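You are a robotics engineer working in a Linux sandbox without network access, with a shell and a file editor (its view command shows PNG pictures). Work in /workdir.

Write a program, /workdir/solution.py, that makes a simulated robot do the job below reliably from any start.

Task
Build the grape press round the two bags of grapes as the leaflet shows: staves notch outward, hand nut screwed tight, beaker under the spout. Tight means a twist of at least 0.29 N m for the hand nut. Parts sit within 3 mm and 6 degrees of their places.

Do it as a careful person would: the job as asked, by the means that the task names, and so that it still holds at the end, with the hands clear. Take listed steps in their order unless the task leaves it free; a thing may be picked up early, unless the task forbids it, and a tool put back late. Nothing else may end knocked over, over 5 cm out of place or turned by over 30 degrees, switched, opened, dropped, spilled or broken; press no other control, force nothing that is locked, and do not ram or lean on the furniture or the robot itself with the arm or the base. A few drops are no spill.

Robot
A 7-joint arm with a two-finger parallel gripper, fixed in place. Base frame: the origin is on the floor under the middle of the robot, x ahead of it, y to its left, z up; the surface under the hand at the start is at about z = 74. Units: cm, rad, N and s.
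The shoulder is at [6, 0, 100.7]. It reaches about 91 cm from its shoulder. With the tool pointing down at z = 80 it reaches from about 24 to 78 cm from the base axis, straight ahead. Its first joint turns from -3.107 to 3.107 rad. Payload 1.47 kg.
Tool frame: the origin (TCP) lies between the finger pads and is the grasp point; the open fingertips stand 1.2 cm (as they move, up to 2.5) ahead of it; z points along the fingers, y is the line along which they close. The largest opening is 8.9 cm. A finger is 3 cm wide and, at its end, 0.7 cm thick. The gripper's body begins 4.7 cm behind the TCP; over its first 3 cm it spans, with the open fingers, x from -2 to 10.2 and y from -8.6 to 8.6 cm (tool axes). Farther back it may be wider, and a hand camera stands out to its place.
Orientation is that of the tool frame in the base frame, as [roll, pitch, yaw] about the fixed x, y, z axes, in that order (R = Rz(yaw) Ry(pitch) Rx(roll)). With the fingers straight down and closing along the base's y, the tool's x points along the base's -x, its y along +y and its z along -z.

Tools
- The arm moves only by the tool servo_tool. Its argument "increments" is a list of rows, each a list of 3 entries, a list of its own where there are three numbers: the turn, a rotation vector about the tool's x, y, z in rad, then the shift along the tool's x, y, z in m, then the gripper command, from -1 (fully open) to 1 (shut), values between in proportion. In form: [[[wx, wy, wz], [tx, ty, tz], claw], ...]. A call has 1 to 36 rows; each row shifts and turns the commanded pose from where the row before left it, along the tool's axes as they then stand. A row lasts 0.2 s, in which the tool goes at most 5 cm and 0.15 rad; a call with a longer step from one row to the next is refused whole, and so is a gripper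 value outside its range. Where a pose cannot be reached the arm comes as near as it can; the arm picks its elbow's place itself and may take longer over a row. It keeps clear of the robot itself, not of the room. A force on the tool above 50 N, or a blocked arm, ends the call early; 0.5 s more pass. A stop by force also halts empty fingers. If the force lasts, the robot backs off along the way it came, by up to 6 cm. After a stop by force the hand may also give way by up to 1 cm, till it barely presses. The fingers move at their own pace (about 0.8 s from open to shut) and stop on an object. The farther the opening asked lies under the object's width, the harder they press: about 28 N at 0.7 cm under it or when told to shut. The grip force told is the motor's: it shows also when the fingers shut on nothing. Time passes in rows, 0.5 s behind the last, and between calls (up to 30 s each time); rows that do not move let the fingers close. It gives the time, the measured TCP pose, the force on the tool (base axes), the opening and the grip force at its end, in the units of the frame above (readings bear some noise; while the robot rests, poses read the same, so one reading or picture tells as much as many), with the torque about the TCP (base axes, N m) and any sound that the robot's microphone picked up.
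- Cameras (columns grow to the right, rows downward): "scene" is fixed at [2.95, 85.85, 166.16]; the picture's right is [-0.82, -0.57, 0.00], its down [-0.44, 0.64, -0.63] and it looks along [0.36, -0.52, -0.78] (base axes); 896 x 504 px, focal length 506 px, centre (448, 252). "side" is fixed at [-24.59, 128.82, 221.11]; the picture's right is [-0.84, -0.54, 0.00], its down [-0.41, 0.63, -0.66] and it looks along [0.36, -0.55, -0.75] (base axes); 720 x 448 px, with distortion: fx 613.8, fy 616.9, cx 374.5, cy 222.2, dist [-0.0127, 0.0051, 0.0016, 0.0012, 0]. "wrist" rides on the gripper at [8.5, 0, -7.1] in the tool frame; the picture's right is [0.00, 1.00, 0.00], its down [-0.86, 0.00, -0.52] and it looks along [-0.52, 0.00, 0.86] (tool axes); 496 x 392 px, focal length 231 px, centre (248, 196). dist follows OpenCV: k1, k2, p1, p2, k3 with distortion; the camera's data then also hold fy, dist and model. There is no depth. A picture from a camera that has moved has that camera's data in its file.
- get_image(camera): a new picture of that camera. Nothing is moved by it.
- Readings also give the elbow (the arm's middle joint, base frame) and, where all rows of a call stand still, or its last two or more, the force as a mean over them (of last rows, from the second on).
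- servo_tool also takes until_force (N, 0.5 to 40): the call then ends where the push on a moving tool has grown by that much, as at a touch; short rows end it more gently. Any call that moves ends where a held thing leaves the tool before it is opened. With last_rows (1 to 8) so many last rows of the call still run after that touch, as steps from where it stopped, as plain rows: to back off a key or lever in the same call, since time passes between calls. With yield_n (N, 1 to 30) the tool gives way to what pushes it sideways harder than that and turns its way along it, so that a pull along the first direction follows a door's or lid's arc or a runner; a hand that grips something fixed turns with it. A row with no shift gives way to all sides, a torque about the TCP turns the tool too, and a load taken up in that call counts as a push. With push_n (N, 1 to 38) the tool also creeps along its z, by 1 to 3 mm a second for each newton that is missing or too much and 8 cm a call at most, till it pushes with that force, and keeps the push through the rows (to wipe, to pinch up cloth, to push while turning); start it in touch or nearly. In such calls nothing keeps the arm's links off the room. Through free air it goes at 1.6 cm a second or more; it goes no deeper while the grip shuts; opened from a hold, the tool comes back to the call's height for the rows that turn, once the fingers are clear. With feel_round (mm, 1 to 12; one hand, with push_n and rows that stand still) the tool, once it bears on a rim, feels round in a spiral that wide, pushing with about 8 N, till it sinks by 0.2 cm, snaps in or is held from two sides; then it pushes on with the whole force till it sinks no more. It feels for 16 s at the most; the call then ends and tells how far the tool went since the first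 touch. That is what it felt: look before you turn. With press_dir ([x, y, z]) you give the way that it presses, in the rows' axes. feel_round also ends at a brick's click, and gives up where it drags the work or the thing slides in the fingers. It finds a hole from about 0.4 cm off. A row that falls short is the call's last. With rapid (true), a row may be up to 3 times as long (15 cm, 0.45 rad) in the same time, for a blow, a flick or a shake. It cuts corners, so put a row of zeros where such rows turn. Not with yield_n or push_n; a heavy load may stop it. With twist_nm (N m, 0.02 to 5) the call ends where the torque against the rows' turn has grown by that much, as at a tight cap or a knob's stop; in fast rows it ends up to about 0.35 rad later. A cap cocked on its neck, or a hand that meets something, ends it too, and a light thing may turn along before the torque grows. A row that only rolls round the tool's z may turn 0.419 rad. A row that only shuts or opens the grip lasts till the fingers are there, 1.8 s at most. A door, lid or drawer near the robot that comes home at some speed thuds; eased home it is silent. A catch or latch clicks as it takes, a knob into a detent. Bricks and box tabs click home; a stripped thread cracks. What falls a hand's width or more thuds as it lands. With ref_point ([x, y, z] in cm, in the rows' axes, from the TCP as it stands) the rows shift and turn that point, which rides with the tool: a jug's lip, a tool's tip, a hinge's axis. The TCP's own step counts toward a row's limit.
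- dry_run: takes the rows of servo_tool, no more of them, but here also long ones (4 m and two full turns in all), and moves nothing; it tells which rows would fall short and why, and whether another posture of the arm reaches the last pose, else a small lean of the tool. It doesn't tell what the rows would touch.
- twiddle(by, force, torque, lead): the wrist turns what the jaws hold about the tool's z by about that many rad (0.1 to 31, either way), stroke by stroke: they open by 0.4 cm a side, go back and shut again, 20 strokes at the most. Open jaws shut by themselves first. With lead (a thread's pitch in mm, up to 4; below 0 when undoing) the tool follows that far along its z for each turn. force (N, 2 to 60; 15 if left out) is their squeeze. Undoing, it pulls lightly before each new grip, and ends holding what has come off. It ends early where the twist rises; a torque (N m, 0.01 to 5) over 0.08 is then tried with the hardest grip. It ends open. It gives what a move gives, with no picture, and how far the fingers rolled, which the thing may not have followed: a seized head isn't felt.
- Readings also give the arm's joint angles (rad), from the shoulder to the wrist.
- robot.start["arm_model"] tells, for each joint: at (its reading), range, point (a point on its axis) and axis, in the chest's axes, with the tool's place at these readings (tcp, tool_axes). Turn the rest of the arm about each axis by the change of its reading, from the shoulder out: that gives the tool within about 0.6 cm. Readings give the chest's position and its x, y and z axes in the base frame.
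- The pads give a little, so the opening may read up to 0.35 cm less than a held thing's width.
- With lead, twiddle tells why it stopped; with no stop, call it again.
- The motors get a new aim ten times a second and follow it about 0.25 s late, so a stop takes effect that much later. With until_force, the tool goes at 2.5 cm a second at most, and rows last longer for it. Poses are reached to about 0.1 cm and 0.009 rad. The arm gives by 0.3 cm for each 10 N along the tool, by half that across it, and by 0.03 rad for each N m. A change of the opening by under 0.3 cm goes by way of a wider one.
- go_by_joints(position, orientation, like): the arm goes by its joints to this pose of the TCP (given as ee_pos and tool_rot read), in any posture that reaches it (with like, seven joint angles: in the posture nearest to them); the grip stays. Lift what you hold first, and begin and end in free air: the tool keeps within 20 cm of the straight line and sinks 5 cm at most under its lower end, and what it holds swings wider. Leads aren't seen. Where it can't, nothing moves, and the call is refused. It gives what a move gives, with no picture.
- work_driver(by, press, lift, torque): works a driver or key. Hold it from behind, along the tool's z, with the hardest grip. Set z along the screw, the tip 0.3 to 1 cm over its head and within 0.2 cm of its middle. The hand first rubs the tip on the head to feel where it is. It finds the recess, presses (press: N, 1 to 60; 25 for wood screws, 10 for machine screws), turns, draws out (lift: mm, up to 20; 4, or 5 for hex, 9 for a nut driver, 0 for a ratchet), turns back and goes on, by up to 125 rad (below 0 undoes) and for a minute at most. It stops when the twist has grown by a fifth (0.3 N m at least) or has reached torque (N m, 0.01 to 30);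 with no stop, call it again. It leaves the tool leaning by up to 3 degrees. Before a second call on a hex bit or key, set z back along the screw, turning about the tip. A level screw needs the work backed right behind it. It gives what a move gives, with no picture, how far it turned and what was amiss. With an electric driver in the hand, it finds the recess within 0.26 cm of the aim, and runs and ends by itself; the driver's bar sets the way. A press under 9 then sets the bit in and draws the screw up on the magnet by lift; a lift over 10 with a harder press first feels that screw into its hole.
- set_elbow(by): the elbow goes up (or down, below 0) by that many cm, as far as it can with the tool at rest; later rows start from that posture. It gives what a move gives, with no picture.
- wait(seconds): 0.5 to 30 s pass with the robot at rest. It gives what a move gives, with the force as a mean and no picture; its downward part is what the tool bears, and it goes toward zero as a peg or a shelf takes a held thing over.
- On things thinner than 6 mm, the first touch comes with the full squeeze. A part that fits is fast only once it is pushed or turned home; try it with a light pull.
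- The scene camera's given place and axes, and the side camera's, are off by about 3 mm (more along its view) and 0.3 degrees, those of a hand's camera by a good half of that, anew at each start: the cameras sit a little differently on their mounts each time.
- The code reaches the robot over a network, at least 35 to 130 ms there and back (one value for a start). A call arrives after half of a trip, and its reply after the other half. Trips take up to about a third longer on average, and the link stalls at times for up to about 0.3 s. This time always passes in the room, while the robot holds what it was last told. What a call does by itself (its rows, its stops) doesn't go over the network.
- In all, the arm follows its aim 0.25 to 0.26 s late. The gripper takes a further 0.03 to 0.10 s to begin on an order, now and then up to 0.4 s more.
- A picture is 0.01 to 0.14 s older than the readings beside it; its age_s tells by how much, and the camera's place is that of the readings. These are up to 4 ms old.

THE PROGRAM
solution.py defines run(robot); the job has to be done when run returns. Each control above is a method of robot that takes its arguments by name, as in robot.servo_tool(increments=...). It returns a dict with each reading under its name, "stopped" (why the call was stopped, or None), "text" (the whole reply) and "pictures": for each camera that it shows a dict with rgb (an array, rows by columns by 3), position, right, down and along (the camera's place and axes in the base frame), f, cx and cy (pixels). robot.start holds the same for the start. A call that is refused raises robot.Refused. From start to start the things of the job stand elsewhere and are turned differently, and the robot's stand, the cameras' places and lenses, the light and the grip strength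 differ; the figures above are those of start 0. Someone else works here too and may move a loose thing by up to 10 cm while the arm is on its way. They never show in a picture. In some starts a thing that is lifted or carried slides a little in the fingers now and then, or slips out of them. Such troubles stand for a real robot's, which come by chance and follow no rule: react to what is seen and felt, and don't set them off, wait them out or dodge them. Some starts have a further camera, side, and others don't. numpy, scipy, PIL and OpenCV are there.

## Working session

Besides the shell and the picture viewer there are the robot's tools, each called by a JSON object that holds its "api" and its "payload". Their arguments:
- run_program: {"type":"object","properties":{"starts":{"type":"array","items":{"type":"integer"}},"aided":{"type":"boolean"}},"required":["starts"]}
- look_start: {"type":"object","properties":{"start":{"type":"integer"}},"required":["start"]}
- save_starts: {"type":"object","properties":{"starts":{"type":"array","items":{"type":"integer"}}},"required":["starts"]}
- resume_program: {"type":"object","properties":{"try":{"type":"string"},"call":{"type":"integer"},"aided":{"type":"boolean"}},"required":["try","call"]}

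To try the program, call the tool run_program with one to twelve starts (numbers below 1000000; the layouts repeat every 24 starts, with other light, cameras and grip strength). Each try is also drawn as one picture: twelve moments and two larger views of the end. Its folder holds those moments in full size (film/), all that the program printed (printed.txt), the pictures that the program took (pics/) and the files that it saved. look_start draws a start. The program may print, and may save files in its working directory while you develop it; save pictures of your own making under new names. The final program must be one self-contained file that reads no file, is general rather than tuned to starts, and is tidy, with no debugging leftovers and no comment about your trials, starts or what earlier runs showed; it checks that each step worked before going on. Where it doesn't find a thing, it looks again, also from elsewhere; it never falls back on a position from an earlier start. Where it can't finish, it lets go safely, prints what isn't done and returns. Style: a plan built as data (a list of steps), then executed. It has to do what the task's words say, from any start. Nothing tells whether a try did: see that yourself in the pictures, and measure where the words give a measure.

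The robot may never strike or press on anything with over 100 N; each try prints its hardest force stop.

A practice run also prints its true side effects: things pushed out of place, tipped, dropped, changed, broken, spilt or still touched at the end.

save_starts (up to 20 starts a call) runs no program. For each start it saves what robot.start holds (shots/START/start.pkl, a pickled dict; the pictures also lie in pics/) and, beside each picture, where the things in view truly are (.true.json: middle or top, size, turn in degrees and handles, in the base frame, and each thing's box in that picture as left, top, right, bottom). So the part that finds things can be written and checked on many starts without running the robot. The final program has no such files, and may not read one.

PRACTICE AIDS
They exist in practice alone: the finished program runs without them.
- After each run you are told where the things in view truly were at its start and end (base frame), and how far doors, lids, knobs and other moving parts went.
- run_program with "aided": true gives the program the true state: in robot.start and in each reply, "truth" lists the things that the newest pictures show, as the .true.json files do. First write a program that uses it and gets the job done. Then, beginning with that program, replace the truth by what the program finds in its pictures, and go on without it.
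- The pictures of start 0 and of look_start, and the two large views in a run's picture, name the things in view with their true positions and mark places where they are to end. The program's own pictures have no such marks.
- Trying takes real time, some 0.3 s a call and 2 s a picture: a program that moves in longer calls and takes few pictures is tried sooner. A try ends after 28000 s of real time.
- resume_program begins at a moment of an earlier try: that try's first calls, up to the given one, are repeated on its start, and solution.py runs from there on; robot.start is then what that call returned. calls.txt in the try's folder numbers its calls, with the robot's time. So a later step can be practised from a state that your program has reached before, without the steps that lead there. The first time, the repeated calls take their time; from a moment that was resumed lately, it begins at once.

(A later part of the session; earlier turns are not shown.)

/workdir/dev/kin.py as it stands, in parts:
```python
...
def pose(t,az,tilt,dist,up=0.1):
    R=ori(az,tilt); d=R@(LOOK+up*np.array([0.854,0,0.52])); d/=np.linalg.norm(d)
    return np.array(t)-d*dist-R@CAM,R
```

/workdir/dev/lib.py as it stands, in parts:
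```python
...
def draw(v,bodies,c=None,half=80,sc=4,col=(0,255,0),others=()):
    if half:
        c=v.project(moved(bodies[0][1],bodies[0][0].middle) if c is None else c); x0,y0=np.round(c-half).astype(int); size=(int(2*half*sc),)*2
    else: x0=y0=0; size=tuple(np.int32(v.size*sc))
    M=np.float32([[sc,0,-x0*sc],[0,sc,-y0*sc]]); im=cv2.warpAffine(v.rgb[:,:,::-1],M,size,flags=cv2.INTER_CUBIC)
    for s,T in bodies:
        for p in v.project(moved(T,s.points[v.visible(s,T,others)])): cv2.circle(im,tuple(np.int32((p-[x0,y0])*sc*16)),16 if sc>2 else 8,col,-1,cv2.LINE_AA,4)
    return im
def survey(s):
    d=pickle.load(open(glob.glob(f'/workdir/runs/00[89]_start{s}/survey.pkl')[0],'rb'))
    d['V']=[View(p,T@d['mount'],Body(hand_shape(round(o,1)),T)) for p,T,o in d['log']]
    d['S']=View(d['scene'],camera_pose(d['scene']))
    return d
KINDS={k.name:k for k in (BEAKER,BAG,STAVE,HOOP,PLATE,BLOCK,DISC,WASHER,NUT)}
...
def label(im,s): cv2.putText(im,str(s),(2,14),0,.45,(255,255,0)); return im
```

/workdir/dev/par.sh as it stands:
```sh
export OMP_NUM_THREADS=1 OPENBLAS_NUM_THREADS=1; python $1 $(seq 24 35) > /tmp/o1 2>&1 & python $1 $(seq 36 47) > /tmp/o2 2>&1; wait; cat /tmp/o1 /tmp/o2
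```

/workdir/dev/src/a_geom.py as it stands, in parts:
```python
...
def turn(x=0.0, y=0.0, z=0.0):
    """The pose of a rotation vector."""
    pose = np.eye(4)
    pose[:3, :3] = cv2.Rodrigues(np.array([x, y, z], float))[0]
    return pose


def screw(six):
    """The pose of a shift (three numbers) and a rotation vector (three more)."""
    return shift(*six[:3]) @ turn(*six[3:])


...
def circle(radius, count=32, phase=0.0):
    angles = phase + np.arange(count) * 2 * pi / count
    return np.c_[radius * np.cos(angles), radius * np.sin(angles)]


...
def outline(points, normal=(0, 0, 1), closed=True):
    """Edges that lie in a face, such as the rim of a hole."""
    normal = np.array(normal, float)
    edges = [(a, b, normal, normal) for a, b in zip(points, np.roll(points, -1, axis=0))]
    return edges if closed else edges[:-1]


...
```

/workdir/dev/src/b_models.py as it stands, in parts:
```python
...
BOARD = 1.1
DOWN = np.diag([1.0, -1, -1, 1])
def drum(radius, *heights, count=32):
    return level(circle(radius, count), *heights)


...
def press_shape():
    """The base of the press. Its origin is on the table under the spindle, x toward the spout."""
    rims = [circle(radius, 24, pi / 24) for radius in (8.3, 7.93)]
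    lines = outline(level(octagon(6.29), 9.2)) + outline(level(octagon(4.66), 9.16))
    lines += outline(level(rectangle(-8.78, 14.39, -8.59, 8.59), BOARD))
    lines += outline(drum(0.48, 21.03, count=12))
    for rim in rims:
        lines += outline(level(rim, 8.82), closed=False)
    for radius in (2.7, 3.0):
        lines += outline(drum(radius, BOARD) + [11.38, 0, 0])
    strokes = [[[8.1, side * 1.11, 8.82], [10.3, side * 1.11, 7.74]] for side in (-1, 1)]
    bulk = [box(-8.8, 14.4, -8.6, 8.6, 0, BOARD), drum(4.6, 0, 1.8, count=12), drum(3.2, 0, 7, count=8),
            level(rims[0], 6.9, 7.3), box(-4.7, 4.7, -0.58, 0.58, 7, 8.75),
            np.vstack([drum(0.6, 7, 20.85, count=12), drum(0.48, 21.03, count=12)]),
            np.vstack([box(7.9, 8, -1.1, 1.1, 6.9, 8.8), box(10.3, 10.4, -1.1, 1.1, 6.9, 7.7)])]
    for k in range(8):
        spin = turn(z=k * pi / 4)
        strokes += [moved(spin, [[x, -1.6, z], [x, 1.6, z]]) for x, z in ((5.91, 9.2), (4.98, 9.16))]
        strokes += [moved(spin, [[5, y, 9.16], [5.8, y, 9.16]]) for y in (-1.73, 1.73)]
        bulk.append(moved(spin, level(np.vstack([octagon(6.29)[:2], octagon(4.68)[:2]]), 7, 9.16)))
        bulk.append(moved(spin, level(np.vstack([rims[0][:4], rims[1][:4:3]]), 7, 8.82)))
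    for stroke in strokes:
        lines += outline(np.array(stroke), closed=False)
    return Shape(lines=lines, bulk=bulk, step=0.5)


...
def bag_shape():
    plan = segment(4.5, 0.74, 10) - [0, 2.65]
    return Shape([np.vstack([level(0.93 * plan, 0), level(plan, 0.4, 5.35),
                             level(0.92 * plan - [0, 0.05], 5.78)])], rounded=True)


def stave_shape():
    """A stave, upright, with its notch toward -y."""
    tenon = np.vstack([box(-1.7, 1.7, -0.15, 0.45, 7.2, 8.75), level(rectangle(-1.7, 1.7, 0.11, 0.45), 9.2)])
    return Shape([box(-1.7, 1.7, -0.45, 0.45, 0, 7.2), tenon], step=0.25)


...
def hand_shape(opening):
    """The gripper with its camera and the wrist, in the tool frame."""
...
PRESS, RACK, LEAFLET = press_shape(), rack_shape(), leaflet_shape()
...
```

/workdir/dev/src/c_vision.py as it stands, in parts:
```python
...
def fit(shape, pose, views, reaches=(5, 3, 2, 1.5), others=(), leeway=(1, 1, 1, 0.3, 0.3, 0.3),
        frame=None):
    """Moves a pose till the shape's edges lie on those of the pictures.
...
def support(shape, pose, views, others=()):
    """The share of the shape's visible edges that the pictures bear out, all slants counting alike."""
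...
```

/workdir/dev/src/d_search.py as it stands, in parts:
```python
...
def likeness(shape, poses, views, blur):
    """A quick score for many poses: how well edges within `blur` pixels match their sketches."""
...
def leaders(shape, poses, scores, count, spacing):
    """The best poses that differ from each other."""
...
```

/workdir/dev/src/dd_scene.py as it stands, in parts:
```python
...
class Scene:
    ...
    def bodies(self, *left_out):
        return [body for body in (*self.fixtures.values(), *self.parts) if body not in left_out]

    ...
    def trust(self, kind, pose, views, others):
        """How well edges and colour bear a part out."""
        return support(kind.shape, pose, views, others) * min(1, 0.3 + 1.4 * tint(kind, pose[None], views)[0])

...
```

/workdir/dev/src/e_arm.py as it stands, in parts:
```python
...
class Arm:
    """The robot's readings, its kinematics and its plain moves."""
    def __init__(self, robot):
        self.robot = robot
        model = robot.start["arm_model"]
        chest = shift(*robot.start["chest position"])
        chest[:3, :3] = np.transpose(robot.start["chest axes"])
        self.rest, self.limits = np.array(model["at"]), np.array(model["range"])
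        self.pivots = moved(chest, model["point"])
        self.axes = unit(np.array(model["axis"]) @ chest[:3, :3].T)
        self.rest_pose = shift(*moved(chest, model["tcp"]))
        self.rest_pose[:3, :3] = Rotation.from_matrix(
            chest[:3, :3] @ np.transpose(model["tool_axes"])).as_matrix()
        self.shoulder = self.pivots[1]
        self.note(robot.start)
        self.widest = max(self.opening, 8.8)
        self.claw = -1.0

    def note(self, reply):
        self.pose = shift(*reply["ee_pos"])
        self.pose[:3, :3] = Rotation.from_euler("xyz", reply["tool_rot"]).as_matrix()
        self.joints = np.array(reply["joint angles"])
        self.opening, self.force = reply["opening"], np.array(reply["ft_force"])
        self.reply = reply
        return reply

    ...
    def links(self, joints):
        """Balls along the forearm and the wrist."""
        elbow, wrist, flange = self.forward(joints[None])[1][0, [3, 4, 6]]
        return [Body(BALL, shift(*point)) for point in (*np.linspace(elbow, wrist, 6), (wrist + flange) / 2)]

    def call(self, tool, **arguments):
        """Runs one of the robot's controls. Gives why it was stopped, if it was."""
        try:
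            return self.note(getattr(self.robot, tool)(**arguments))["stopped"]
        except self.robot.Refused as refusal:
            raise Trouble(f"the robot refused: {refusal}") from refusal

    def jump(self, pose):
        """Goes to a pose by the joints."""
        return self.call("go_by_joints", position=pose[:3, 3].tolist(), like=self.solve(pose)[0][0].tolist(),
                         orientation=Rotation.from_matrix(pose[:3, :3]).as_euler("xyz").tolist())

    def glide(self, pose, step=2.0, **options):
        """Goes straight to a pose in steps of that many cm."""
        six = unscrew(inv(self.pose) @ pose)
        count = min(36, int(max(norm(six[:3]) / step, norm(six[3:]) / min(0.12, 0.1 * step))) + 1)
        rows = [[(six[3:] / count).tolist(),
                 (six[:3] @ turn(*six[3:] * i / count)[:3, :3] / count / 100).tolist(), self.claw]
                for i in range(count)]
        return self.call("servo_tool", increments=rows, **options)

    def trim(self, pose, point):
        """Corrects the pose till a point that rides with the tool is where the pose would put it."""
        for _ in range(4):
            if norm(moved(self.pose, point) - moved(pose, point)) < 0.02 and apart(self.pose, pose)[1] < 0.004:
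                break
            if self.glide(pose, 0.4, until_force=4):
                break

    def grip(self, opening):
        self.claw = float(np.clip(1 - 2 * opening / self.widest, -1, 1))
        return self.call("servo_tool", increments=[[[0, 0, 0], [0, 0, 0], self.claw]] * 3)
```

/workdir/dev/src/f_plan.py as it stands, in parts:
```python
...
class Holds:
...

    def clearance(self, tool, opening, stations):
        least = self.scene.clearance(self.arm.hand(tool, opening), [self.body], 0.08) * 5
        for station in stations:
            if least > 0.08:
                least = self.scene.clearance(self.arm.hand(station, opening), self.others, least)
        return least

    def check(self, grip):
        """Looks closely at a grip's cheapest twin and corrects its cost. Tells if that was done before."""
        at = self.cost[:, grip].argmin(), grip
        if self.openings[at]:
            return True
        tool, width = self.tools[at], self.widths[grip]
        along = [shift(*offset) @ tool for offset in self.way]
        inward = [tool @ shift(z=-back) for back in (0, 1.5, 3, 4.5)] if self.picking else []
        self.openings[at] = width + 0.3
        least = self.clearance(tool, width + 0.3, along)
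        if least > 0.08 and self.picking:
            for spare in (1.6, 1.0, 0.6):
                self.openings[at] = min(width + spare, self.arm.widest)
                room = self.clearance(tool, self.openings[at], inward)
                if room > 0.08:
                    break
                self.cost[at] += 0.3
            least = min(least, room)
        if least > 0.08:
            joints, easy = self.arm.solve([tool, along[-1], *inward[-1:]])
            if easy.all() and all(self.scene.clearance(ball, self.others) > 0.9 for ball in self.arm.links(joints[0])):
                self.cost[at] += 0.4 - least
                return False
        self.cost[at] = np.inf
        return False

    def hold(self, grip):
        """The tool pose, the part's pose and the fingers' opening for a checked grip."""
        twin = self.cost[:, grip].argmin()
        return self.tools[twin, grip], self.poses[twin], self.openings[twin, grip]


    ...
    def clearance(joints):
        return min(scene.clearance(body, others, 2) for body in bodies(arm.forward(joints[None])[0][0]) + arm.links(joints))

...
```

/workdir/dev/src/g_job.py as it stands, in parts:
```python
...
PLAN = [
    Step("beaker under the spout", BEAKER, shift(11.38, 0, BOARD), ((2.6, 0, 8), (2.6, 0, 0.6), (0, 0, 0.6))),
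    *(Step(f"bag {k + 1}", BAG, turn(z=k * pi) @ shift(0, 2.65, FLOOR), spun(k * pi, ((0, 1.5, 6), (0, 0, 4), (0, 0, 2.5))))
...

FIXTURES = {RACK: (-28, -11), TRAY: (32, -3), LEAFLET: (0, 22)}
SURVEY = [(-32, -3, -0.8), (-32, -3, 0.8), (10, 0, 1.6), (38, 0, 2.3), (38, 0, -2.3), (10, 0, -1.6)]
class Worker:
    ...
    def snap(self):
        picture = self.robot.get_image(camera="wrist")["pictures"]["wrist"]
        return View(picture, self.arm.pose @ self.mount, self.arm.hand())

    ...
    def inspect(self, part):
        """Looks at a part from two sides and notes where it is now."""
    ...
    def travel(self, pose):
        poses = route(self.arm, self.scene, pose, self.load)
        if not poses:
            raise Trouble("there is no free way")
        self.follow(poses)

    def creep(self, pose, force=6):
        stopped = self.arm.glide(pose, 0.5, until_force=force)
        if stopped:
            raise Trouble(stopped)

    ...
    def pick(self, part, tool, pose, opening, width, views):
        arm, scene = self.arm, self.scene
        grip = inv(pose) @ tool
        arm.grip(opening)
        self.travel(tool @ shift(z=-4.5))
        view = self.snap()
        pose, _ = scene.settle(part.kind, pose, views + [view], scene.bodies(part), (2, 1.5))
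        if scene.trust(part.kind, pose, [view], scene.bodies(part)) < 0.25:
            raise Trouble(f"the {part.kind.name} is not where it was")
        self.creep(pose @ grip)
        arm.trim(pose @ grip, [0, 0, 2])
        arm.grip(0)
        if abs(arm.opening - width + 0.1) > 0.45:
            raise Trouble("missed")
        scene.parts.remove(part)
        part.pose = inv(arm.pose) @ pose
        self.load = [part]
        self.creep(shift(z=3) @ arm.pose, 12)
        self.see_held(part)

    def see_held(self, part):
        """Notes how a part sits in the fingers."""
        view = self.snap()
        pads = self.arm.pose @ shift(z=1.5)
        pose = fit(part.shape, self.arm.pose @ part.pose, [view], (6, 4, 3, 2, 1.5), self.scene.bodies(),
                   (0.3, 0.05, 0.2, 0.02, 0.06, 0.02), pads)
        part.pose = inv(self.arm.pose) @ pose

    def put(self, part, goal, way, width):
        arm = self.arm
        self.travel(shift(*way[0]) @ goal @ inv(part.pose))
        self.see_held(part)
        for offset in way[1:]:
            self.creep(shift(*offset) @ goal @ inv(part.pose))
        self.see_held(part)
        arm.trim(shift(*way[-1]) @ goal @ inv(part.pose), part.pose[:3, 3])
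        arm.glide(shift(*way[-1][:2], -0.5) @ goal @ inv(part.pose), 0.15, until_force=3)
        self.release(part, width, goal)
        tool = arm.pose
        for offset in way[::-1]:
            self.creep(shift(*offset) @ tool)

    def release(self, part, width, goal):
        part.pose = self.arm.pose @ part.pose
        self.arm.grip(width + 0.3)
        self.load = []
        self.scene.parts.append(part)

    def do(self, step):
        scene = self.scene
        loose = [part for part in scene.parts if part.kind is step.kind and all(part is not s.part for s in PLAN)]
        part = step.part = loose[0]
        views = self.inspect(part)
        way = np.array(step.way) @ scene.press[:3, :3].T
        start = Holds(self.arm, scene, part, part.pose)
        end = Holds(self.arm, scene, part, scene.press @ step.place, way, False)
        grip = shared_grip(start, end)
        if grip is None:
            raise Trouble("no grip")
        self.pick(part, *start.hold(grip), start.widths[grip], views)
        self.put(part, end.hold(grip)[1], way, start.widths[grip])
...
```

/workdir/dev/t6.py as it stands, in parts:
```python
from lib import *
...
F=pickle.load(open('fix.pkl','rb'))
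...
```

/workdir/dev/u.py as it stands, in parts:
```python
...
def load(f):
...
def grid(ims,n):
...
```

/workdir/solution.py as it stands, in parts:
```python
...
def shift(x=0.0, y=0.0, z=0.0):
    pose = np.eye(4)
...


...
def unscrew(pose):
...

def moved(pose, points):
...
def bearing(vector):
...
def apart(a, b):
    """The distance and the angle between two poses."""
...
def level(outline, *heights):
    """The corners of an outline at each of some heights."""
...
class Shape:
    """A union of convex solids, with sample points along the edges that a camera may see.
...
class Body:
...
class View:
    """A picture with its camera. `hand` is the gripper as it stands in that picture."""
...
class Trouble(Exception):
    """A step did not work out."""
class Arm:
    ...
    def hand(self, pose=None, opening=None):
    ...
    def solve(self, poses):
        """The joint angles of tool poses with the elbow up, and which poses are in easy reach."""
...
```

```bash
cd /workdir/dev && python - <<'E'
s=open('src/f_plan.py').read()
i=s.index('    def clearance(self, tool');j=s.index('    def hold(')
s=s[:i]+'''    def clearance(self, tool, opening, stations):
        """The least room that the hand has at some stations. Less is needed below than beside it."""
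        if self.scene.clearance(self.arm.hand(tool, opening), [self.body, *self.others], 0.1) < 0.05:
            return 0
        least = 0.3
        for station in stations:
            if least > 0.1:
                least = self.scene.clearance(self.arm.hand(shift(z=0.2) @ station, opening), self.others, least)
        return least

    def check(self, grip):
        """Looks closely at a grip's cheapest twin and corrects its cost. Tells if that was done before."""
        at = self.cost[:, grip].argmin(), grip
        if self.openings[at]:
            return True
        tool, width = self.tools[at], self.widths[grip]
        along = [shift(*offset) @ tool for offset in self.way]
        inward = [tool @ shift(z=-back) for back in (0, 1.5, 3, 4.5)] if self.picking else []
        self.openings[at] = width + 0.3
        least = self.clearance(tool, width + 0.3, along)
        if least > 0.1 and self.picking:
            for spare in (1.6, 1.0, 0.6):
                self.openings[at] = min(width + spare, self.arm.widest)
                room = self.clearance(tool, self.openings[at], inward)
                if room > 0.15:
                    break
                self.cost[at] += 0.3
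            least = min(least, room)
        if least > 0.1:
            joints, easy = self.arm.solve([tool, along[-1], *inward[-1:]])
            if easy.all() and all(self.scene.clearance(ball, self.others) > 0.9 for ball in self.arm.links(joints[0])):
                self.cost[at] += 4 * (0.3 - least) - 0.1
                return False
        self.cost[at] = np.inf
        return False

'''+s[j:]
open('src/f_plan.py','w').write(s)
s=open('src/b_models.py').read()
i=s.index('    return Shape([np.vstack([level(0.93 * plan, 0)');j=s.index('def stave_shape')
s=s[:i]+'''    return Shape([np.vstack([level(0.925 * plan, 0, 5.8), level(plan, 0.42, 5.38)])], rounded=True)


'''+s[j:]
open('src/b_models.py','w').write(s)
E
cat > debug.py <<'E'


# ======== development harness
import pickle, time, traceback
np.set_printoptions(precision=2, suppress=True, linewidth=200)
LOG=[]; W=[None]; NC=[0]
def fmt(T):
    w=W[0]
    if w and w.scene: T=inv(w.scene.press)@T
    return f"{T[:3,3]} up{T[:3,2].round(3).tolist()} yaw{np.degrees(bearing(T[:,0])):.1f}"
def wrapm(cls,name,after=None,before=None):
    if not hasattr(cls,name): return
    f=getattr(cls,name)
    def g(self,*a,**k):
        b=before(self,*a,**k) if before else None
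        r=f(self,*a,**k)
        if after: after(self,r,b,*a,**k)
        return r
    setattr(cls,name,g)
def _snap(self,v,b):
    NC[0]+=1
    LOG.append(dict(png=cv2.imencode('.png',v.rgb)[1],f=v.focal,c=v.centre+.5,cam=v.pose,tool=self.arm.pose,opening=self.arm.opening,fits=[],
        parts=[(p.kind.name,p.pose) for p in self.scene.parts] if self.scene else [],load=[(p.kind.name,p.pose) for p in self.load]))
    print(f"  #{NC[0]} PIC {len(LOG)-1}")
wrapm(Worker,'snap',_snap)
wrapm(Worker,'__init__',lambda self,r,b,*a:W.__setitem__(0,self))
def _call(self,r,b,tool,**k):
    NC[0]+=1; rp=self.reply; k=dict(k); n=len(k.pop('increments',[])); [k.pop(x,0) for x in ('position','like','orientation')]
    ld=W[0].load if W[0] else []
    extra={x:rp[x] for x in rp if x not in ('time_s','ee_pos','tool_rot','ft_force','wrist_torque','opening','finger_force','joint angles','elbow','chest position','chest axes','stopped','text','pictures','truth')}
    print(f"  #{NC[0]} {tool[:5]}{n or ''} {k or ''} t{rp['time_s']:.0f} {'L' if ld else 'T'}{fmt(self.pose@ld[0].pose if ld else self.pose)} F{self.force} M{np.array(rp['wrist_torque'])} o{self.opening} g{rp['finger_force']} {'STOP '+r if r else ''} {extra or ''}")
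wrapm(Arm,'call',_call)
def _held(self,r,b,part,*a,**k):
    LOG[-1]['fits'].append((part.kind.name,self.arm.pose@part.pose))
    print(f"    held: change {unscrew(shift(z=-1.5)@part.pose@inv(b)@shift(z=1.5)).round(3).tolist()} {r} {fmt(self.arm.pose@part.pose)}")
wrapm(Worker,'see_held',_held,lambda self,part,*a,**k:part.pose)
QUIET=[0]
def _settle(self,r,b,kind,pose,views,*a,**k):
    if QUIET[0]: return
    for e in LOG[-len(views):]: e['fits'].append((kind.name,r[0]))
    print(f"    settle {kind.name}: {fmt(r[0])} trust {r[1]:.2f} moved {np.array(apart(pose,r[0]))} each {np.array([self.trust(kind,r[0],[v],a[0]) for v in views])}")
wrapm(Scene,'settle',_settle)
wrapm(Scene,'candidates',lambda *a,**k:QUIET.__setitem__(0,0),lambda *a,**k:QUIET.__setitem__(0,1))
wrapm(Scene,'find_parts',lambda self,r,b,*a,**k:[print('    found',p.kind.name,fmt(p.pose),round(getattr(p,'seen',0),2)) for p in r])
def _do(self,step,*a,**k):
    print(f"== {step.title} (call {NC[0]}, cpu {time.process_time():.0f})")
    STATES[NC[0]]=dict(mount=self.mount,press=self.scene.press,fix=[self.scene.fixtures[s].pose for s in FIXTURES],title=step.title,
        parts=[(p.kind.name,p.pose,[s.title for s in PLAN if s.part is p]) for p in self.scene.parts],claw=self.arm.claw)
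STATES={}
wrapm(Worker,'do',None,_do)
_T=Trouble.__init__
def _tinit(self,*a): print('  !! Trouble',*a); _T(self,*a)
Trouble.__init__=_tinit
_run=run
def run(robot):
    try: _run(robot)
    except Exception: print(traceback.format_exc())
    w=W[0]
    pickle.dump(dict(log=LOG,mount=w.mount,states=STATES,press=w.scene and w.scene.press,fix=w.scene and [w.scene.fixtures[s].pose for s in FIXTURES if s in w.scene.fixtures]),open('log.pkl','wb'))
    print(f'cpu {time.process_time():.0f}'+' '*3000)
E
cat > mk.sh <<'E'
cd /workdir/dev; cat src/*.py $@ > ../solution.py; python -c "compile(open('../solution.py').read(),'s','exec')"
E
cat >> lib.py <<'E'
def rundir(r): return sorted(glob.glob(f'/workdir/runs/*_start{r}' if isinstance(r,int) else f'/workdir/runs/{r}*'))[-1]
def runlog(r):
    d=pickle.load(open(rundir(r)+'/log.pkl','rb'))
    d['fixb']=[Body(PRESS,d['press'])]+[Body(s,p) for s,p in zip(FIXTURES,d['fix'])]
    return d
def vw(d,i):
    e=d['log'][i];return View(dict(rgb=cv2.imdecode(e['png'],1),f=e['f'],cx=e['c'][0],cy=e['c'][1]),e['tool']@d['mount'],Body(hand_shape(round(e['opening'],1)),e['tool']))
def show(r,idx,half=0,sc=1,n=3,out='a',plain=False):
    d=runlog(r);ims=[]
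    for i in idx:
        e=d['log'][i];B=[(KINDS[k].shape,p) for k,p in e['fits'][-1:]];c=moved(B[0][1],B[0][0].middle) if B else moved(e['tool'],[0,0,3])
        ims.append(label(draw(vw(d,i),[] if plain else B,c=c,half=half,sc=sc),i))
    cv2.imwrite(f'/workdir/v/{out}.png',grid(ims,n))
E
sh mk.sh debug.py
```

```text
(no output)
```

{"api": "run_program", "payload": {"starts": [39], "aided": true}}

```text
start 39: the program ran to its end; ended at 77 s after 43 calls; force stops 0; side effects: press beaker is still touched; picture: runs/010_start39/film.png
truly, at the start (base frame, cm): juice beaker middle [27.8, -24.0, 76.3], turned -54.0 degrees; bag of grapes middle [58.7, -40.1, 76.9], turned -122.0 degrees; half round plate middle [36.0, -47.3, 76.4], turned -135.0 degrees; press block middle [41.9, -14.8, 75.1], turned -11.0 degrees; bag of grapes middle [38.0, -54.5, 78.0], turned 62.0 degrees; half round plate middle [22.1, -50.5, 76.4], turned 42.0 degrees; press block middle [13.3, -58.0, 75.1], turned 73.0 degrees; basket stave middle [68.7, 6.8, 79.7], turned -138.0 degrees; basket stave middle [64.1, 2.6, 79.7], turned -138.0 degrees; basket stave middle [59.4, -1.5, 79.7], turned -138.0 degrees; basket stave middle [54.8, -5.6, 79.7], turned -138.0 degrees; basket stave middle [72.8, 2.2, 79.7], turned -138.0 degrees; basket stave middle [68.2, -2.0, 79.7], turned -138.0 degrees; basket stave middle [63.6, -6.1, 79.7], turned -138.0 degrees; basket stave middle [59.0, -10.2, 79.7], turned -138.0 degrees; basket hoop middle [79.8, -8.8, 75.9], turned 23.0 degrees
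truly, at the end (base frame, cm): juice beaker middle [42.7, -37.3, 77.8], turned -120.0 degrees; bag of grapes middle [58.7, -40.1, 76.9], turned -122.0 degrees; half round plate middle [36.0, -47.3, 76.4], turned -135.0 degrees; press block middle [41.9, -14.8, 75.1], turned -11.0 degrees; bag of grapes middle [38.0, -54.5, 78.0], turned 62.0 degrees; half round plate middle [22.1, -50.5, 76.4], turned 42.0 degrees; press block middle [13.3, -58.0, 75.1], turned 73.0 degrees; basket stave middle [68.7, 6.8, 79.7], turned -138.0 degrees; basket stave middle [64.1, 2.6, 79.7], turned -138.0 degrees; basket stave middle [59.4, -1.5, 79.7], turned -138.0 degrees; basket stave middle [54.8, -5.6, 79.7], turned -138.0 degrees; basket stave middle [72.8, 2.2, 79.7], turned -138.0 degrees; basket stave middle [68.2, -2.0, 79.7], turned -138.0 degrees; basket stave middle [63.6, -6.1, 79.7], turned -138.0 degrees; basket stave middle [59.0, -10.2, 79.7], turned -138.0 degrees; basket hoop middle [79.8, -8.8, 75.9], turned 23.0 degrees
```

```bash
cd /workdir && tail -n +24 runs/010_start39/printed.txt | cut -c1-330
```

```text
    found washer [52.2   2.99  0.  ] up[-0.0, 0.0, 1.0] yaw147.1 0.81
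    found hand nut [ 50.59 -15.6    0.  ] up[-0.0, 0.0, 1.0] yaw161.4 0.8
    found plate [25.81  2.17  1.1 ] up[-0.0, 0.0, 1.0] yaw0.1 0.79
    found bag [29.51  8.89  1.1 ] up[-0.0, 0.0, 1.0] yaw-162.8 0.76
    found block [ -1.29 -16.41  -0.  ] up[-0.0, 0.0, 1.0] yaw-56.3 0.76
    found disc [20.57 -9.03  1.1 ] up[-0.0, 0.0, 1.0] yaw122.1 0.75
    found beaker [ 15.14 -19.95  -0.  ] up[-0.0, 0.0, 1.0] yaw139.9 0.73
    found hoop [-32.44   6.13   1.09] up[-0.0, 0.0, 1.0] yaw157.9 0.73
    found plate [37.9  -5.04  1.1 ] up[-0.0, 0.0, 1.0] yaw176.5 0.72
    found block [49.43 -6.13  0.  ] up[-0.0, 0.0, 1.0] yaw-152.2 0.68
    found bag [ 4.57 13.36 -0.  ] up[-0.0, -0.0, 1.0] yaw13.4 0.66
== beaker under the spout (call 23, cpu 22)
  #24 go_by  t51 T[ 14.55 -19.83  14.3 ] up[-0.002, 0.002, -1.0] yaw177.1 F[-0.3  0.   0.3] M[0. 0. 0.] o8.88 g0.0  
  #25 PIC 11
  #26 go_by  t56 T[ 15.76 -19.97  14.31] up[0.0, 0.002, -1.0] yaw-2.7 F[ 0.6 -0.8  0.3] M[ 0.01 -0.01  0.  ] o8.88 g0.1  
  #27 PIC 12
    settle beaker: [ 15.08 -19.92  -0.  ] up[-0.0, 0.0, 1.0] yaw142.8 trust 0.82 moved [0.06 0.05] each [0.79 0.83]
  #28 servo3  t58 T[ 15.77 -19.96  14.31] up[0.0, 0.002, -1.0] yaw-2.7 F[ 0.8  0.1 -0.4] M[-0.01 -0.01 -0.02] o6.82 g0.1  {'mean force': [0.12, -0.08, -0.15], "joints allow a turn about the tool's z of": [2.269, -5.411]}
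  #29 go_by  t60 T[ 15.04 -19.94  10.43] up[0.001, -0.005, -1.0] yaw82.6 F[0.6 0.5 0.5] M[ 0.    0.   -0.01] o6.82 g0.1  
  #30 go_by  t61 T[ 15.03 -19.9    8.18] up[0.001, -0.005, -1.0] yaw82.5 F[ 0.   1.  -0.3] M[ 0.01  0.02 -0.02] o6.82 g0.0  
  #31 PIC 13
    settle beaker: [ 15.1  -19.92  -0.  ] up[-0.0, 0.0, 1.0] yaw83.1 trust 0.80 moved [0.02 0.  ] each [0.78 0.83 0.77]
  #32 servo9 {'until_force': 6} t64 T[ 15.16 -19.92   3.72] up[-0.005, 0.003, -1.0] yaw83.1 F[ 0.  -0.5 -0.8] M[0.   0.06 0.01] o6.82 g0.0  {"joints allow a turn about the tool's z of": [2.967, -3.142]}
  #33 servo1 {'until_force': 4} t65 T[ 15.1  -19.9    3.63] up[0.003, 0.007, -1.0] yaw83.1 F[ 0.7  0.7 -0.7] M[-0.01 -0.02  0.03] o6.82 g0.0  {"joints allow a turn about the tool's z of": [2.967, -3.142]}
  #34 servo1 {'until_force': 4} t65 T[ 15.17 -19.97   3.73] up[0.001, -0.005, -1.0] yaw83.1 F[-0.8 -0.1  0.6] M[ 0.01  0.   -0.01] o6.82 g0.1  {"joints allow a turn about the tool's z of": [2.967, -3.142]}
  #35 servo1 {'until_force': 4} t66 T[ 15.02 -19.93   3.76] up[0.001, -0.005, -1.0] yaw83.1 F[ 0.2 -0.6  0.2] M[-0.01  0.01 -0.01] o6.82 g0.0  {"joints allow a turn about the tool's z of": [2.967, -3.142]}
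  #36 servo1 {'until_force': 4} t67 T[ 15.11 -19.92   3.62] up[0.003, 0.007, -1.0] yaw83.1 F[ 0.2 -0.4 -0.5] M[ 0.01 -0.03  0.  ] o6.82 g0.2  {"joints allow a turn about the tool's z of": [2.967, -3.142]}
  #37 servo3  t68 T[ 15.11 -19.91   3.63] up[0.003, 0.007, -1.0] yaw83.1 F[0.1 0.1 0.4] M[0.01 0.   0.03] o5.04 g27.2  {'mean force': [0.02, 0.21, -0.15], "joints allow a turn about the tool's z of": [2.967, -3.142]}
  #38 servo7 {'until_force': 12} t70 L[ 15.02 -19.87   2.91] up[-0.0, 0.0, 1.0] yaw83.1 F[ 0.6 -0.6 -0.3] M[ 0.   -0.02  0.01] o5.04 g28.1  {"joints allow a turn about the tool's z of": [3.142, -3.316]}
  #39 PIC 14
    held: change [-0.055, 0.005, 0.044, 0.0, -0.027, 0.0] None [ 15.01 -19.98   2.86] up[0.003, 0.027, 1.0] yaw83.1
  #40 go_by  t72 L[ 14.99 -19.97   8.56] up[0.003, 0.027, 1.0] yaw83.1 F[-0.8  0.1 -0.7] M[ 0.02 -0.01 -0.02] o5.04 g27.4  
  #41 go_by  t74 L[13.99  0.06  9.05] up[-0.004, -0.001, 1.0] yaw15.1 F[-0.2 -1.1 -0.8] M[ 0.04 -0.04  0.02] o5.04 g28.3  
  #42 PIC 15
    held: change [-0.061, -0.011, 0.187, 0.0, 0.036, 0.0] None [14.01  0.07  8.86] up[-0.038, -0.011, 0.999] yaw15.0
  #43 servo15 {'until_force': 6} t78 L[13.94  0.01  2.94] up[0.001, -0.003, 1.0] yaw15.0 F[0.1 0.6 0.9] M[-0.01 -0.04 -0.01] o5.04 g28.0 STOP stopped in row 15: the force on the tool changed by as much as was asked; the commanded pose now lies on the row's line, as far along as the tool got {"joints allow a turn about the tool's
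  !! Trouble stopped in row 15: the force on the tool changed by as much as was asked; the commanded pose now lies on the row's line, as far along as the tool got
Traceback (most recent call last):
  File "solution.py", line 1415, in run
    try: _run(robot)
         ~~~~^^^^^^^
  File "solution.py", line 1359, in run
    worker.do(step)
    ~~~~~~~~~^^^^^^
  File "solution.py", line 1375, in g
    r=f(self,*a,**k)
  File "solution.py", line 1352, in do
    self.put(part, end.hold(grip)[1], way, start.widths[grip])
    ~~~~~~~~^^^^^^^^^^^^^^^^^^^^^^^^^^^^^^^^^^^^^^^^^^^^^^^^^^
  File "solution.py", line 1325, in put
    self.creep(shift(*offset) @ goal @ inv(part.pose))
    ~~~~~~~~~~^^^^^^^^^^^^^^^^^^^^^^^^^^^^^^^^^^^^^^^^
  File "solution.py", line 1288, in creep
    raise Trouble(stopped)
<run_path>.Trouble: stopped in row 15: the force on the tool changed by as much as was asked; the commanded pose now lies on the row's line, as far along as the tool got

cpu 23                                                                                                                                                                                                                                                                                                                                    
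```

```bash
cd /workdir/dev && python -c "
from lib import *
show(39,[11,12,13,14,15])
"; tail -3 ../runs/010_start39/calls.txt | cut -c1-300; ls ../runs/010_start39 ../runs/010_start39/film
```

```text
41 73.8 s go_by_joints
42 73.9 s get_image
43 77.5 s servo_tool
../runs/010_start39:
calls.txt
film
film.png
log.pkl
pics
printed.txt
solution.py

../runs/010_start39/film:
00_0s.png
01_5s.png
02_12s.png
03_20s.png
04_28s.png
05_51s.png
06_51s.png
07_58s.png
08_64s.png
09_70s.png
10_77s.png
11_77s.png
```

View /workdir/v/a.png

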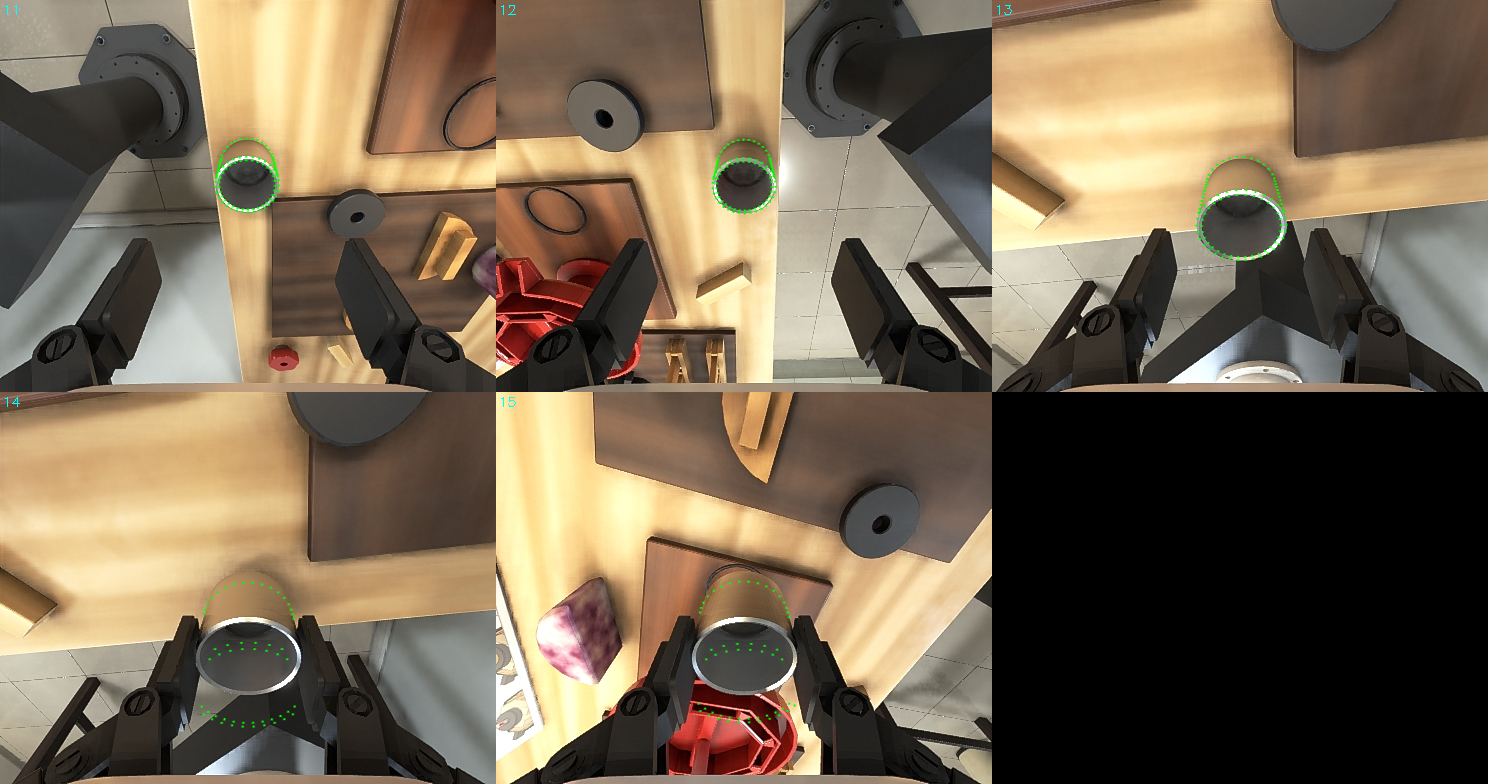

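```bash
cd /workdir/dev && cat > ex1.py <<'E'

def run(robot):
    np.set_printoptions(precision=3,suppress=True,linewidth=200)
    arm=Arm(robot)
    P=shift(50,10,100)@turn(z=.5)@DOWN
    arm.jump(P);q0=arm.joints
    def rep(t,c):
        e=unscrew(inv(P)@arm.pose);print(t,np.round(c*1000).astype(int),'err',np.round((e-c)*1000).astype(int),'q',np.round((arm.joints-q0)*1000).astype(int))
    c=np.zeros(6);rep('jump',c)
    def go(six,n=1,**k):
        six=np.array(six,float);arm.call('servo_tool',increments=[[six[3:].tolist(),(six[:3]/100).tolist(),-1]]*n,**k);c[:]+=six*n;rep('go',c)
    go([0]*6);go([0]*6,5)
    for i in range(6): go([.03,0,0,0,0,0])
    for i in range(6): go([-.03,0,0,0,0,0])
    for i in range(4): go([0,.03,0,0,0,0])
    for i in range(4): go([0,-.03,0,0,0,0])
    for i in range(4): go([0,0,0,0,.003,0])
    for i in range(4): go([0,0,0,0,-.003,0])
    for i in range(5): go([0,0,.15,0,0,0],4,until_force=4)
    for i in range(3): go([0,0,-.25,0,0,0],4)
    print(arm.reply['text'])
E
sh mk.sh ex1.py
```

```text
(no output)
```

{"api": "run_program", "payload": {"starts": [39], "aided": true}}

```text
start 39: the program ran to its end; ended at 37 s after 39 calls; force stops 0; side effects: none; picture: runs/011_start39/film.png
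truly, at the start (base frame, cm): juice beaker middle [27.8, -24.0, 76.3], turned -54.0 degrees; bag of grapes middle [58.7, -40.1, 76.9], turned -122.0 degrees; half round plate middle [36.0, -47.3, 76.4], turned -135.0 degrees; press block middle [41.9, -14.8, 75.1], turned -11.0 degrees; bag of grapes middle [38.0, -54.5, 78.0], turned 62.0 degrees; half round plate middle [22.1, -50.5, 76.4], turned 42.0 degrees; press block middle [13.3, -58.0, 75.1], turned 73.0 degrees; basket stave middle [68.7, 6.8, 79.7], turned -138.0 degrees; basket stave middle [64.1, 2.6, 79.7], turned -138.0 degrees; basket stave middle [59.4, -1.5, 79.7], turned -138.0 degrees; basket stave middle [54.8, -5.6, 79.7], turned -138.0 degrees; basket stave middle [72.8, 2.2, 79.7], turned -138.0 degrees; basket stave middle [68.2, -2.0, 79.7], turned -138.0 degrees; basket stave middle [63.6, -6.1, 79.7], turned -138.0 degrees; basket stave middle [59.0, -10.2, 79.7], turned -138.0 degrees; basket hoop middle [79.8, -8.8, 75.9], turned 23.0 degrees
truly, at the end (base frame, cm): juice beaker middle [27.8, -24.0, 76.3], turned -54.0 degrees; bag of grapes middle [58.7, -40.1, 76.9], turned -122.0 degrees; half round plate middle [36.0, -47.3, 76.4], turned -135.0 degrees; press block middle [41.9, -14.8, 75.1], turned -11.0 degrees; bag of grapes middle [38.0, -54.5, 78.0], turned 62.0 degrees; half round plate middle [22.1, -50.5, 76.4], turned 42.0 degrees; press block middle [13.3, -58.0, 75.1], turned 73.0 degrees; basket stave middle [68.7, 6.8, 79.7], turned -138.0 degrees; basket stave middle [64.1, 2.6, 79.7], turned -138.0 degrees; basket stave middle [59.4, -1.5, 79.7], turned -138.0 degrees; basket stave middle [54.8, -5.6, 79.7], turned -138.0 degrees; basket stave middle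 [72.8, 2.2, 79.7], turned -138.0 degrees; basket stave middle [68.2, -2.0, 79.7], turned -138.0 degrees; basket stave middle [63.6, -6.1, 79.7], turned -138.0 degrees; basket stave middle [59.0, -10.2, 79.7], turned -138.0 degrees; basket hoop middle [79.8, -8.8, 75.9], turned 23.0 degrees
 0  0] err [10 10  0 -6  2 -3] q [-2  0  0  0  1  0  2]
go [0 0 0 0 0 0] err [-38 -55 -10  -6   2  -3] q [-2 -4  0  3  1  0  2]
go [ 0 30  0  0  0  0] err [ 45 -28   0  -5   2  -1] q [-2  0  0  0  1  0  2]
go [ 0 60  0  0  0  0] err [  -3   29 -100   -5    2   -1] q [-2 -2 -2 -2  1  4 -1]
go [ 0 90  0  0  0  0] err [ 1 13  0 -6  2 -3] q [-2  0 -2  0  1  0 -1]
go [  0 120   0   0   0   0] err [ -8 -22   0  -6   2  -3] q [-2  0 -2  2  1  0 -1]
go [ 0 90  0  0  0  0] err [  1  13 -10  -5   2  -1] q [-2  0 -2  2  1  0 -1]
go [ 0 60  0  0  0  0] err [  1  43 -10  -6   2  -3] q [-2  0 -2  2  1  0 -1]
go [ 0 30  0  0  0  0] err [  1  73 -10  -6   2  -3] q [-2  0 -2  2  1  0 -1]
go [0 0 0 0 0 0] err [ 53   6 -30  -6   2  -3] q [-2  0  0  0  1  0  2]
go [0 0 0 0 3 0] err [ 49  15 -30  -6  -1  -3] q [-2  0  0  0  1  0  2]
go [0 0 0 0 6 0] err [ 44  24 -30   2   1  -1] q [-3 -2 -4  3 10 -3 -6]
go [0 0 0 0 9 0] err [ 44  24 -30   2  -2  -1] q [-3 -2 -4  3 10 -3 -5]
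go [ 0  0  0  0 12  0] err [ 44  24 -30   3  -5  -3] q [-3 -2 -4  3 10 -3 -6]
go [0 0 0 0 9 0] err [ 44  24 -30   3  -2  -3] q [-3 -2 -4  3 10 -3 -6]
go [0 0 0 0 6 0] err [ 44  24 -30   2   1  -1] q [-3 -2 -4  3 10 -3 -5]
go [0 0 0 0 3 0] err [ 44  24 -30   2   4  -1] q [-3 -2 -4  3 10 -3 -5]
go [0 0 0 0 0 0] err [ 44  24 -30   2   7  -3] q [-3 -2 -4  3 10 -3 -6]
go [  0   0 600   0   0   0] err [ 62  11 -40  -6   0  -1] q [ -2   5   0  12   1 -15   2]
go [   0    0 1200    0    0    0] err [-21 -46 -40  -6   0  -1] q [ -2   5   0  28   1 -31   4]
go [   0    0 1800    0    0    0] err [ 10 -40  40  -6   0  -1] q [ -2  10   0  42   1 -52   4]
go [   0    0 2400    0    0    0] err [ -2 -58  10  -6   0  -1] q [ -2  16   0  54   0 -66   4]
go [   0    0 3000    0    0    0] err [ 16 -71 -30  -6   0  -1] q [ -2  21   1  64   0 -83   4]
go [   0    0 2000    0    0    0] err [ 37 -26  10  -6   2  -1] q [ -2  12   1  45   1 -57   4]
go [   0    0 1000    0    0    0] err [ 28 -30 -30  -6   2  -1] q [ -2   5   1  22   1 -28   4]
go [0 0 0 0 0 0] err [ 19 -35  10  -6   2  -1] q [-3  0  1  2  1  0  4]
time_s: 37.5
ee_pos: [50.0, 10.04, 99.99]
tool_rot: [3.136, -0.002, 0.501]
ft_force: [-0.1, 0.9, -0.9]
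wrist_torque: [0.01, 0.01, 0.03]
opening: 8.88
finger_force: 0.0
joint angles: [0.194, -0.082, 0.031, 2.039, -0.002, 1.183, -0.274]
elbow: [8.47, 0.64, 130.21]
joints allow a turn about the tool's z of: [3.316, -2.793]
chest position: [0.0, 0.0, 100.71]
chest axes: [[1.0, 0.0, 0.0], [0.0, 1.0, 0.0], [0.0, 0.0, 1.0]]
```

```bash
cd /workdir/dev && head -15 ../runs/011_start39/printed.txt; cat > t9.py <<'E'
from lib import *
for s in (39,33,44):
    d=survey(s);T=d['press'];F=pickle.load(open('fix.pkl','rb'))[s]
    for v in d['V'][:5]:
        P=fit(PRESS,T,[v],(2,1.5,1,1),leeway=(.001,.001,.001,.02,.02,.02),frame=v.hand.pose@shift(z=-24))
        print(s,(unscrew(inv(v.hand.pose)@P@inv(T)@v.hand.pose)[3:]*1000).round(1))
E
python t9.py
```

```text
jump [0 0 0 0 0 0] err [ 65 -56  10  -7   0  -5] q [0 0 0 0 0 0 0]
go [0 0 0 0 0 0] err [40 10  0 -5  1 -3] q [-2  0 -2  0  1  0  2]
go [0 0 0 0 0 0] err [40 10  0 -5  1 -3] q [-2  0  0  0  1  0  2]
go [30  0  0  0  0  0] err [10 10  0 -5  1 -3] q [-2  0  0  0  1  0  2]
go [60  0  0  0  0  0] err [-20  10   0  -5   1  -3] q [-2  0  0  0  1  0  2]
go [90  0  0  0  0  0] err [-50  10   0  -5   1  -3] q [-2  0  0  0  1  0  2]
go [120   0   0   0   0   0] err [  4 -81 -30  -5   1  -3] q [ 0  2  0 -2  1  0  4]
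go [150   0   0   0   0   0] err [-31 -72 -20  -6   2  -1] q [ 0  2  0 -2  1  0  4]
go [180   0   0   0   0   0] err [17 -6  0 -6  2 -1] q [-2  5  0 -5  1  0  2]
go [150   0   0   0   0   0] err [ 52 -15 -10  -6   2  -2] q [ 0  5  0 -5  1  0  2]
go [120   0   0   0   0   0] err [ 82 -15 -10  -6   2  -2] q [-2  5  0 -5  1  0  2]
go [90  0  0  0  0  0] err [-55  19   0  -5   2  -1] q [-2  0  0  0  1  0  2]
go [60  0  0  0  0  0] err [-20  10  10  -6   2  -3] q [-2  0  0  0  1  0  2]
go [30  0  0  0  0  0] err [10 10  0 -6  2 -3] q [-2  0  0  0  1  0  2]
go [0 0 0 0 0 0] err [-38 -55 -10  -6   2  -3] q [-2 -4  0  3  1  0  2]
39 [ 0.  -0.4 -0.1]
39 [ 0.1 -0.1  2.6]
39 [-0.  -0.1 -0.5]
39 [ 0.4  0.1 -1.2]
39 [-0.4  0.1  0.6]
33 [ 0.6  0.1 -0.2]
33 [-0.5 -0.7  0.4]
33 [ 0.3 -0.1 -0.4]
33 [-0.1  0.3  0.6]
33 [-0.1  0.1  2. ]
44 [-0.3  0.7  0.4]
44 [ 0.6  0.4 -1.9]
44 [-0.6  0.   0.1]
44 [ 0.1 -0.5 -1.7]
44 [ 0.3 -0.2  0.6]
```

```bash
cd /workdir/dev
python - <<'E'
s=open('src/e_arm.py').read()
i=s.index('    def jump(');j=s.index('    def grip(')
s=s[:i]+'''    def jump(self, pose):
        """Goes to a pose by the joints."""
        stopped = self.call("go_by_joints", position=pose[:3, 3].tolist(), like=self.solve(pose)[0][0].tolist(),
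                            orientation=Rotation.from_matrix(pose[:3, :3]).as_euler("xyz").tolist())
        self.aim = self.pose if stopped else pose
        return stopped

    def glide(self, pose, step=2.0, **options):
        """Goes straight to a pose in steps of that many cm."""
        six = unscrew(inv(self.aim) @ pose)
        count = min(36, int(max(norm(six[:3]) / step, norm(six[3:]) / min(0.12, 0.1 * step))) + 1)
        rows = [[(six[3:] / count).tolist(),
                 (six[:3] @ turn(*six[3:] * i / count)[:3, :3] / count / 100).tolist(), self.claw]
                for i in range(count)]
        stopped = self.call("servo_tool", increments=rows, **options)
        if stopped:
            gone, scale = unscrew(inv(self.aim) @ self.pose), np.repeat([1, 100], 3)
            pose = self.aim @ screw(six * np.clip(gone * scale @ six / (six * scale @ six + 1e-9), 0, 1))
        self.aim = pose if apart(self.pose, pose)[0] < 0.6 else self.pose
        return stopped

'''+s[j:]
s=s.replace("        self.note(robot.start)\n","        self.note(robot.start)\n        self.aim = self.pose\n")
open('src/e_arm.py','w').write(s)
s=open('src/g_job.py').read()
s=s.replace("(2.6, 0, 0.6), (0, 0, 0.6)","(2.6, 0, 0.75), (0, 0, 0.75)")
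s=s.replace("        arm.trim(pose @ grip, [0, 0, 2])\n","")
i=s.index('    def see_held(');j=s.index('    def release(')
s=s[:i]+'''    def see_held(self, part):
        """Notes how a part sits in the fingers. It can only slide and turn between the pads."""
        view, others = self.snap(), self.scene.bodies()
        pads = self.arm.pose @ shift(z=1.5)
        known = self.arm.pose @ part.pose
        poses = pads @ SLIDES @ inv(pads) @ known
        poses = [known, *leaders(part.shape, poses, likeness(part.shape, poses, [view], 3), 8, 0.7)]
        poses = [fit(part.shape, pose, [view], (5, 3, 2, 1.5), others, (0.3, 0.05, 0.2, 0.02, 0.06, 0.02), pads)
                 for pose in poses]
        scores = [support(part.shape, pose, [view], others) for pose in poses]
        best = np.argmax(scores) if max(scores) > 1.15 * scores[0] else 0
        part.pose = inv(self.arm.pose) @ poses[best]
        return np.round([scores[0], scores[best]], 2)

    def put(self, part, goal, way, width):
        arm = self.arm
        self.travel(shift(*way[0]) @ goal @ inv(part.pose))
        self.see_held(part)
        for offset in way[1:]:
            self.creep(shift(*offset) @ goal @ inv(part.pose))
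        self.see_held(part)
        for dx, dy in [(0, 0), *circle(0.08, 4), *circle(0.16, 8)]:
            aside = shift(dx + way[-1][0], dy + way[-1][1]) @ goal @ inv(part.pose)
            arm.glide(shift(z=way[-1][2] - 0.15) @ aside, 0.5)
            arm.glide(shift(z=-0.8) @ aside, 0.15, until_force=4)
            if (arm.pose @ part.pose)[2, 3] - goal[2, 3] < 0.35 or part.kind is NUT:
                break
        if part.kind is NUT:
            self.snap()
            for _ in range(3):
                arm.call("twiddle", by=20, lead=3, torque=0.4)
                print(arm.reply["text"])
                self.snap()
            return
        self.see_held(part)
        self.release(part, width, goal)
        tool = arm.aim
        for offset in way[::-1]:
            self.creep(shift(*offset) @ tool)
        self.inspect(part)

'''+s[j:]
s=s.replace('''FIXTURES = {''','''SLIDES = np.array([shift(x, 0, z) @ turn(y=angle) for x, z, angle in product(
    np.arange(-1.6, 1.7, 0.2), np.arange(-1, 2.7, 0.2), np.arange(-0.6, 0.61, 0.06))])
FIXTURES = {''')
s=s.replace("self.creep(shift(z=3) @ arm.pose, 12)","self.creep(shift(z=3) @ arm.aim, 12)")
s=s.replace("if (arm.pose @ part.pose)[2, 3] - goal[2, 3] < 0.35","if moved(arm.pose @ part.pose, part.shape.middle)[2] - moved(goal, part.shape.middle)[2] < 0.35")
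open('src/g_job.py','w').write(s)
s=open('debug.py').read()
s=s.replace("'pictures','truth')}","'pictures','truth','mean force',\"joints allow a turn about the tool's z of\")}")
s=s.replace("{'STOP '+r if r else ''}","{'STOP '+r.replace('the force on the tool changed by as much as was asked','touch').split('; the commanded')[0] if r else ''}")
s=s.replace("{k or ''} t","{' '.join(f'{a[0]}{b}' for a,b in k.items())} t")
s=s.replace(" M{np.array(rp['wrist_torque'])} o{self.opening} g{rp['finger_force']}"," o{self.opening}")
s=s.replace('''f"{T[:3,3]} up{T[:3,2].round(3).tolist()} yaw{np.degrees(bearing(T[:,0])):.1f}"''','''"[%.2f %.2f %.2f] u%.0f,%.0f%s y%.1f"%(*T[:3,3],*T[:2,2]*1000,'' if T[2,2]>0 else 'v',np.degrees(bearing(T[:,0])))''')
open('debug.py','w').write(s)
s=open('src/b_models.py').read()
s=s.replace("outline(drum(radius, BOARD) + [11.38, 0, 0])","outline(drum(radius, BOARD + 0.35) + [11.38, 0, 0])")
open('src/b_models.py','w').write(s)
E
sh mk.sh debug.py
```

```text
(no output)
```

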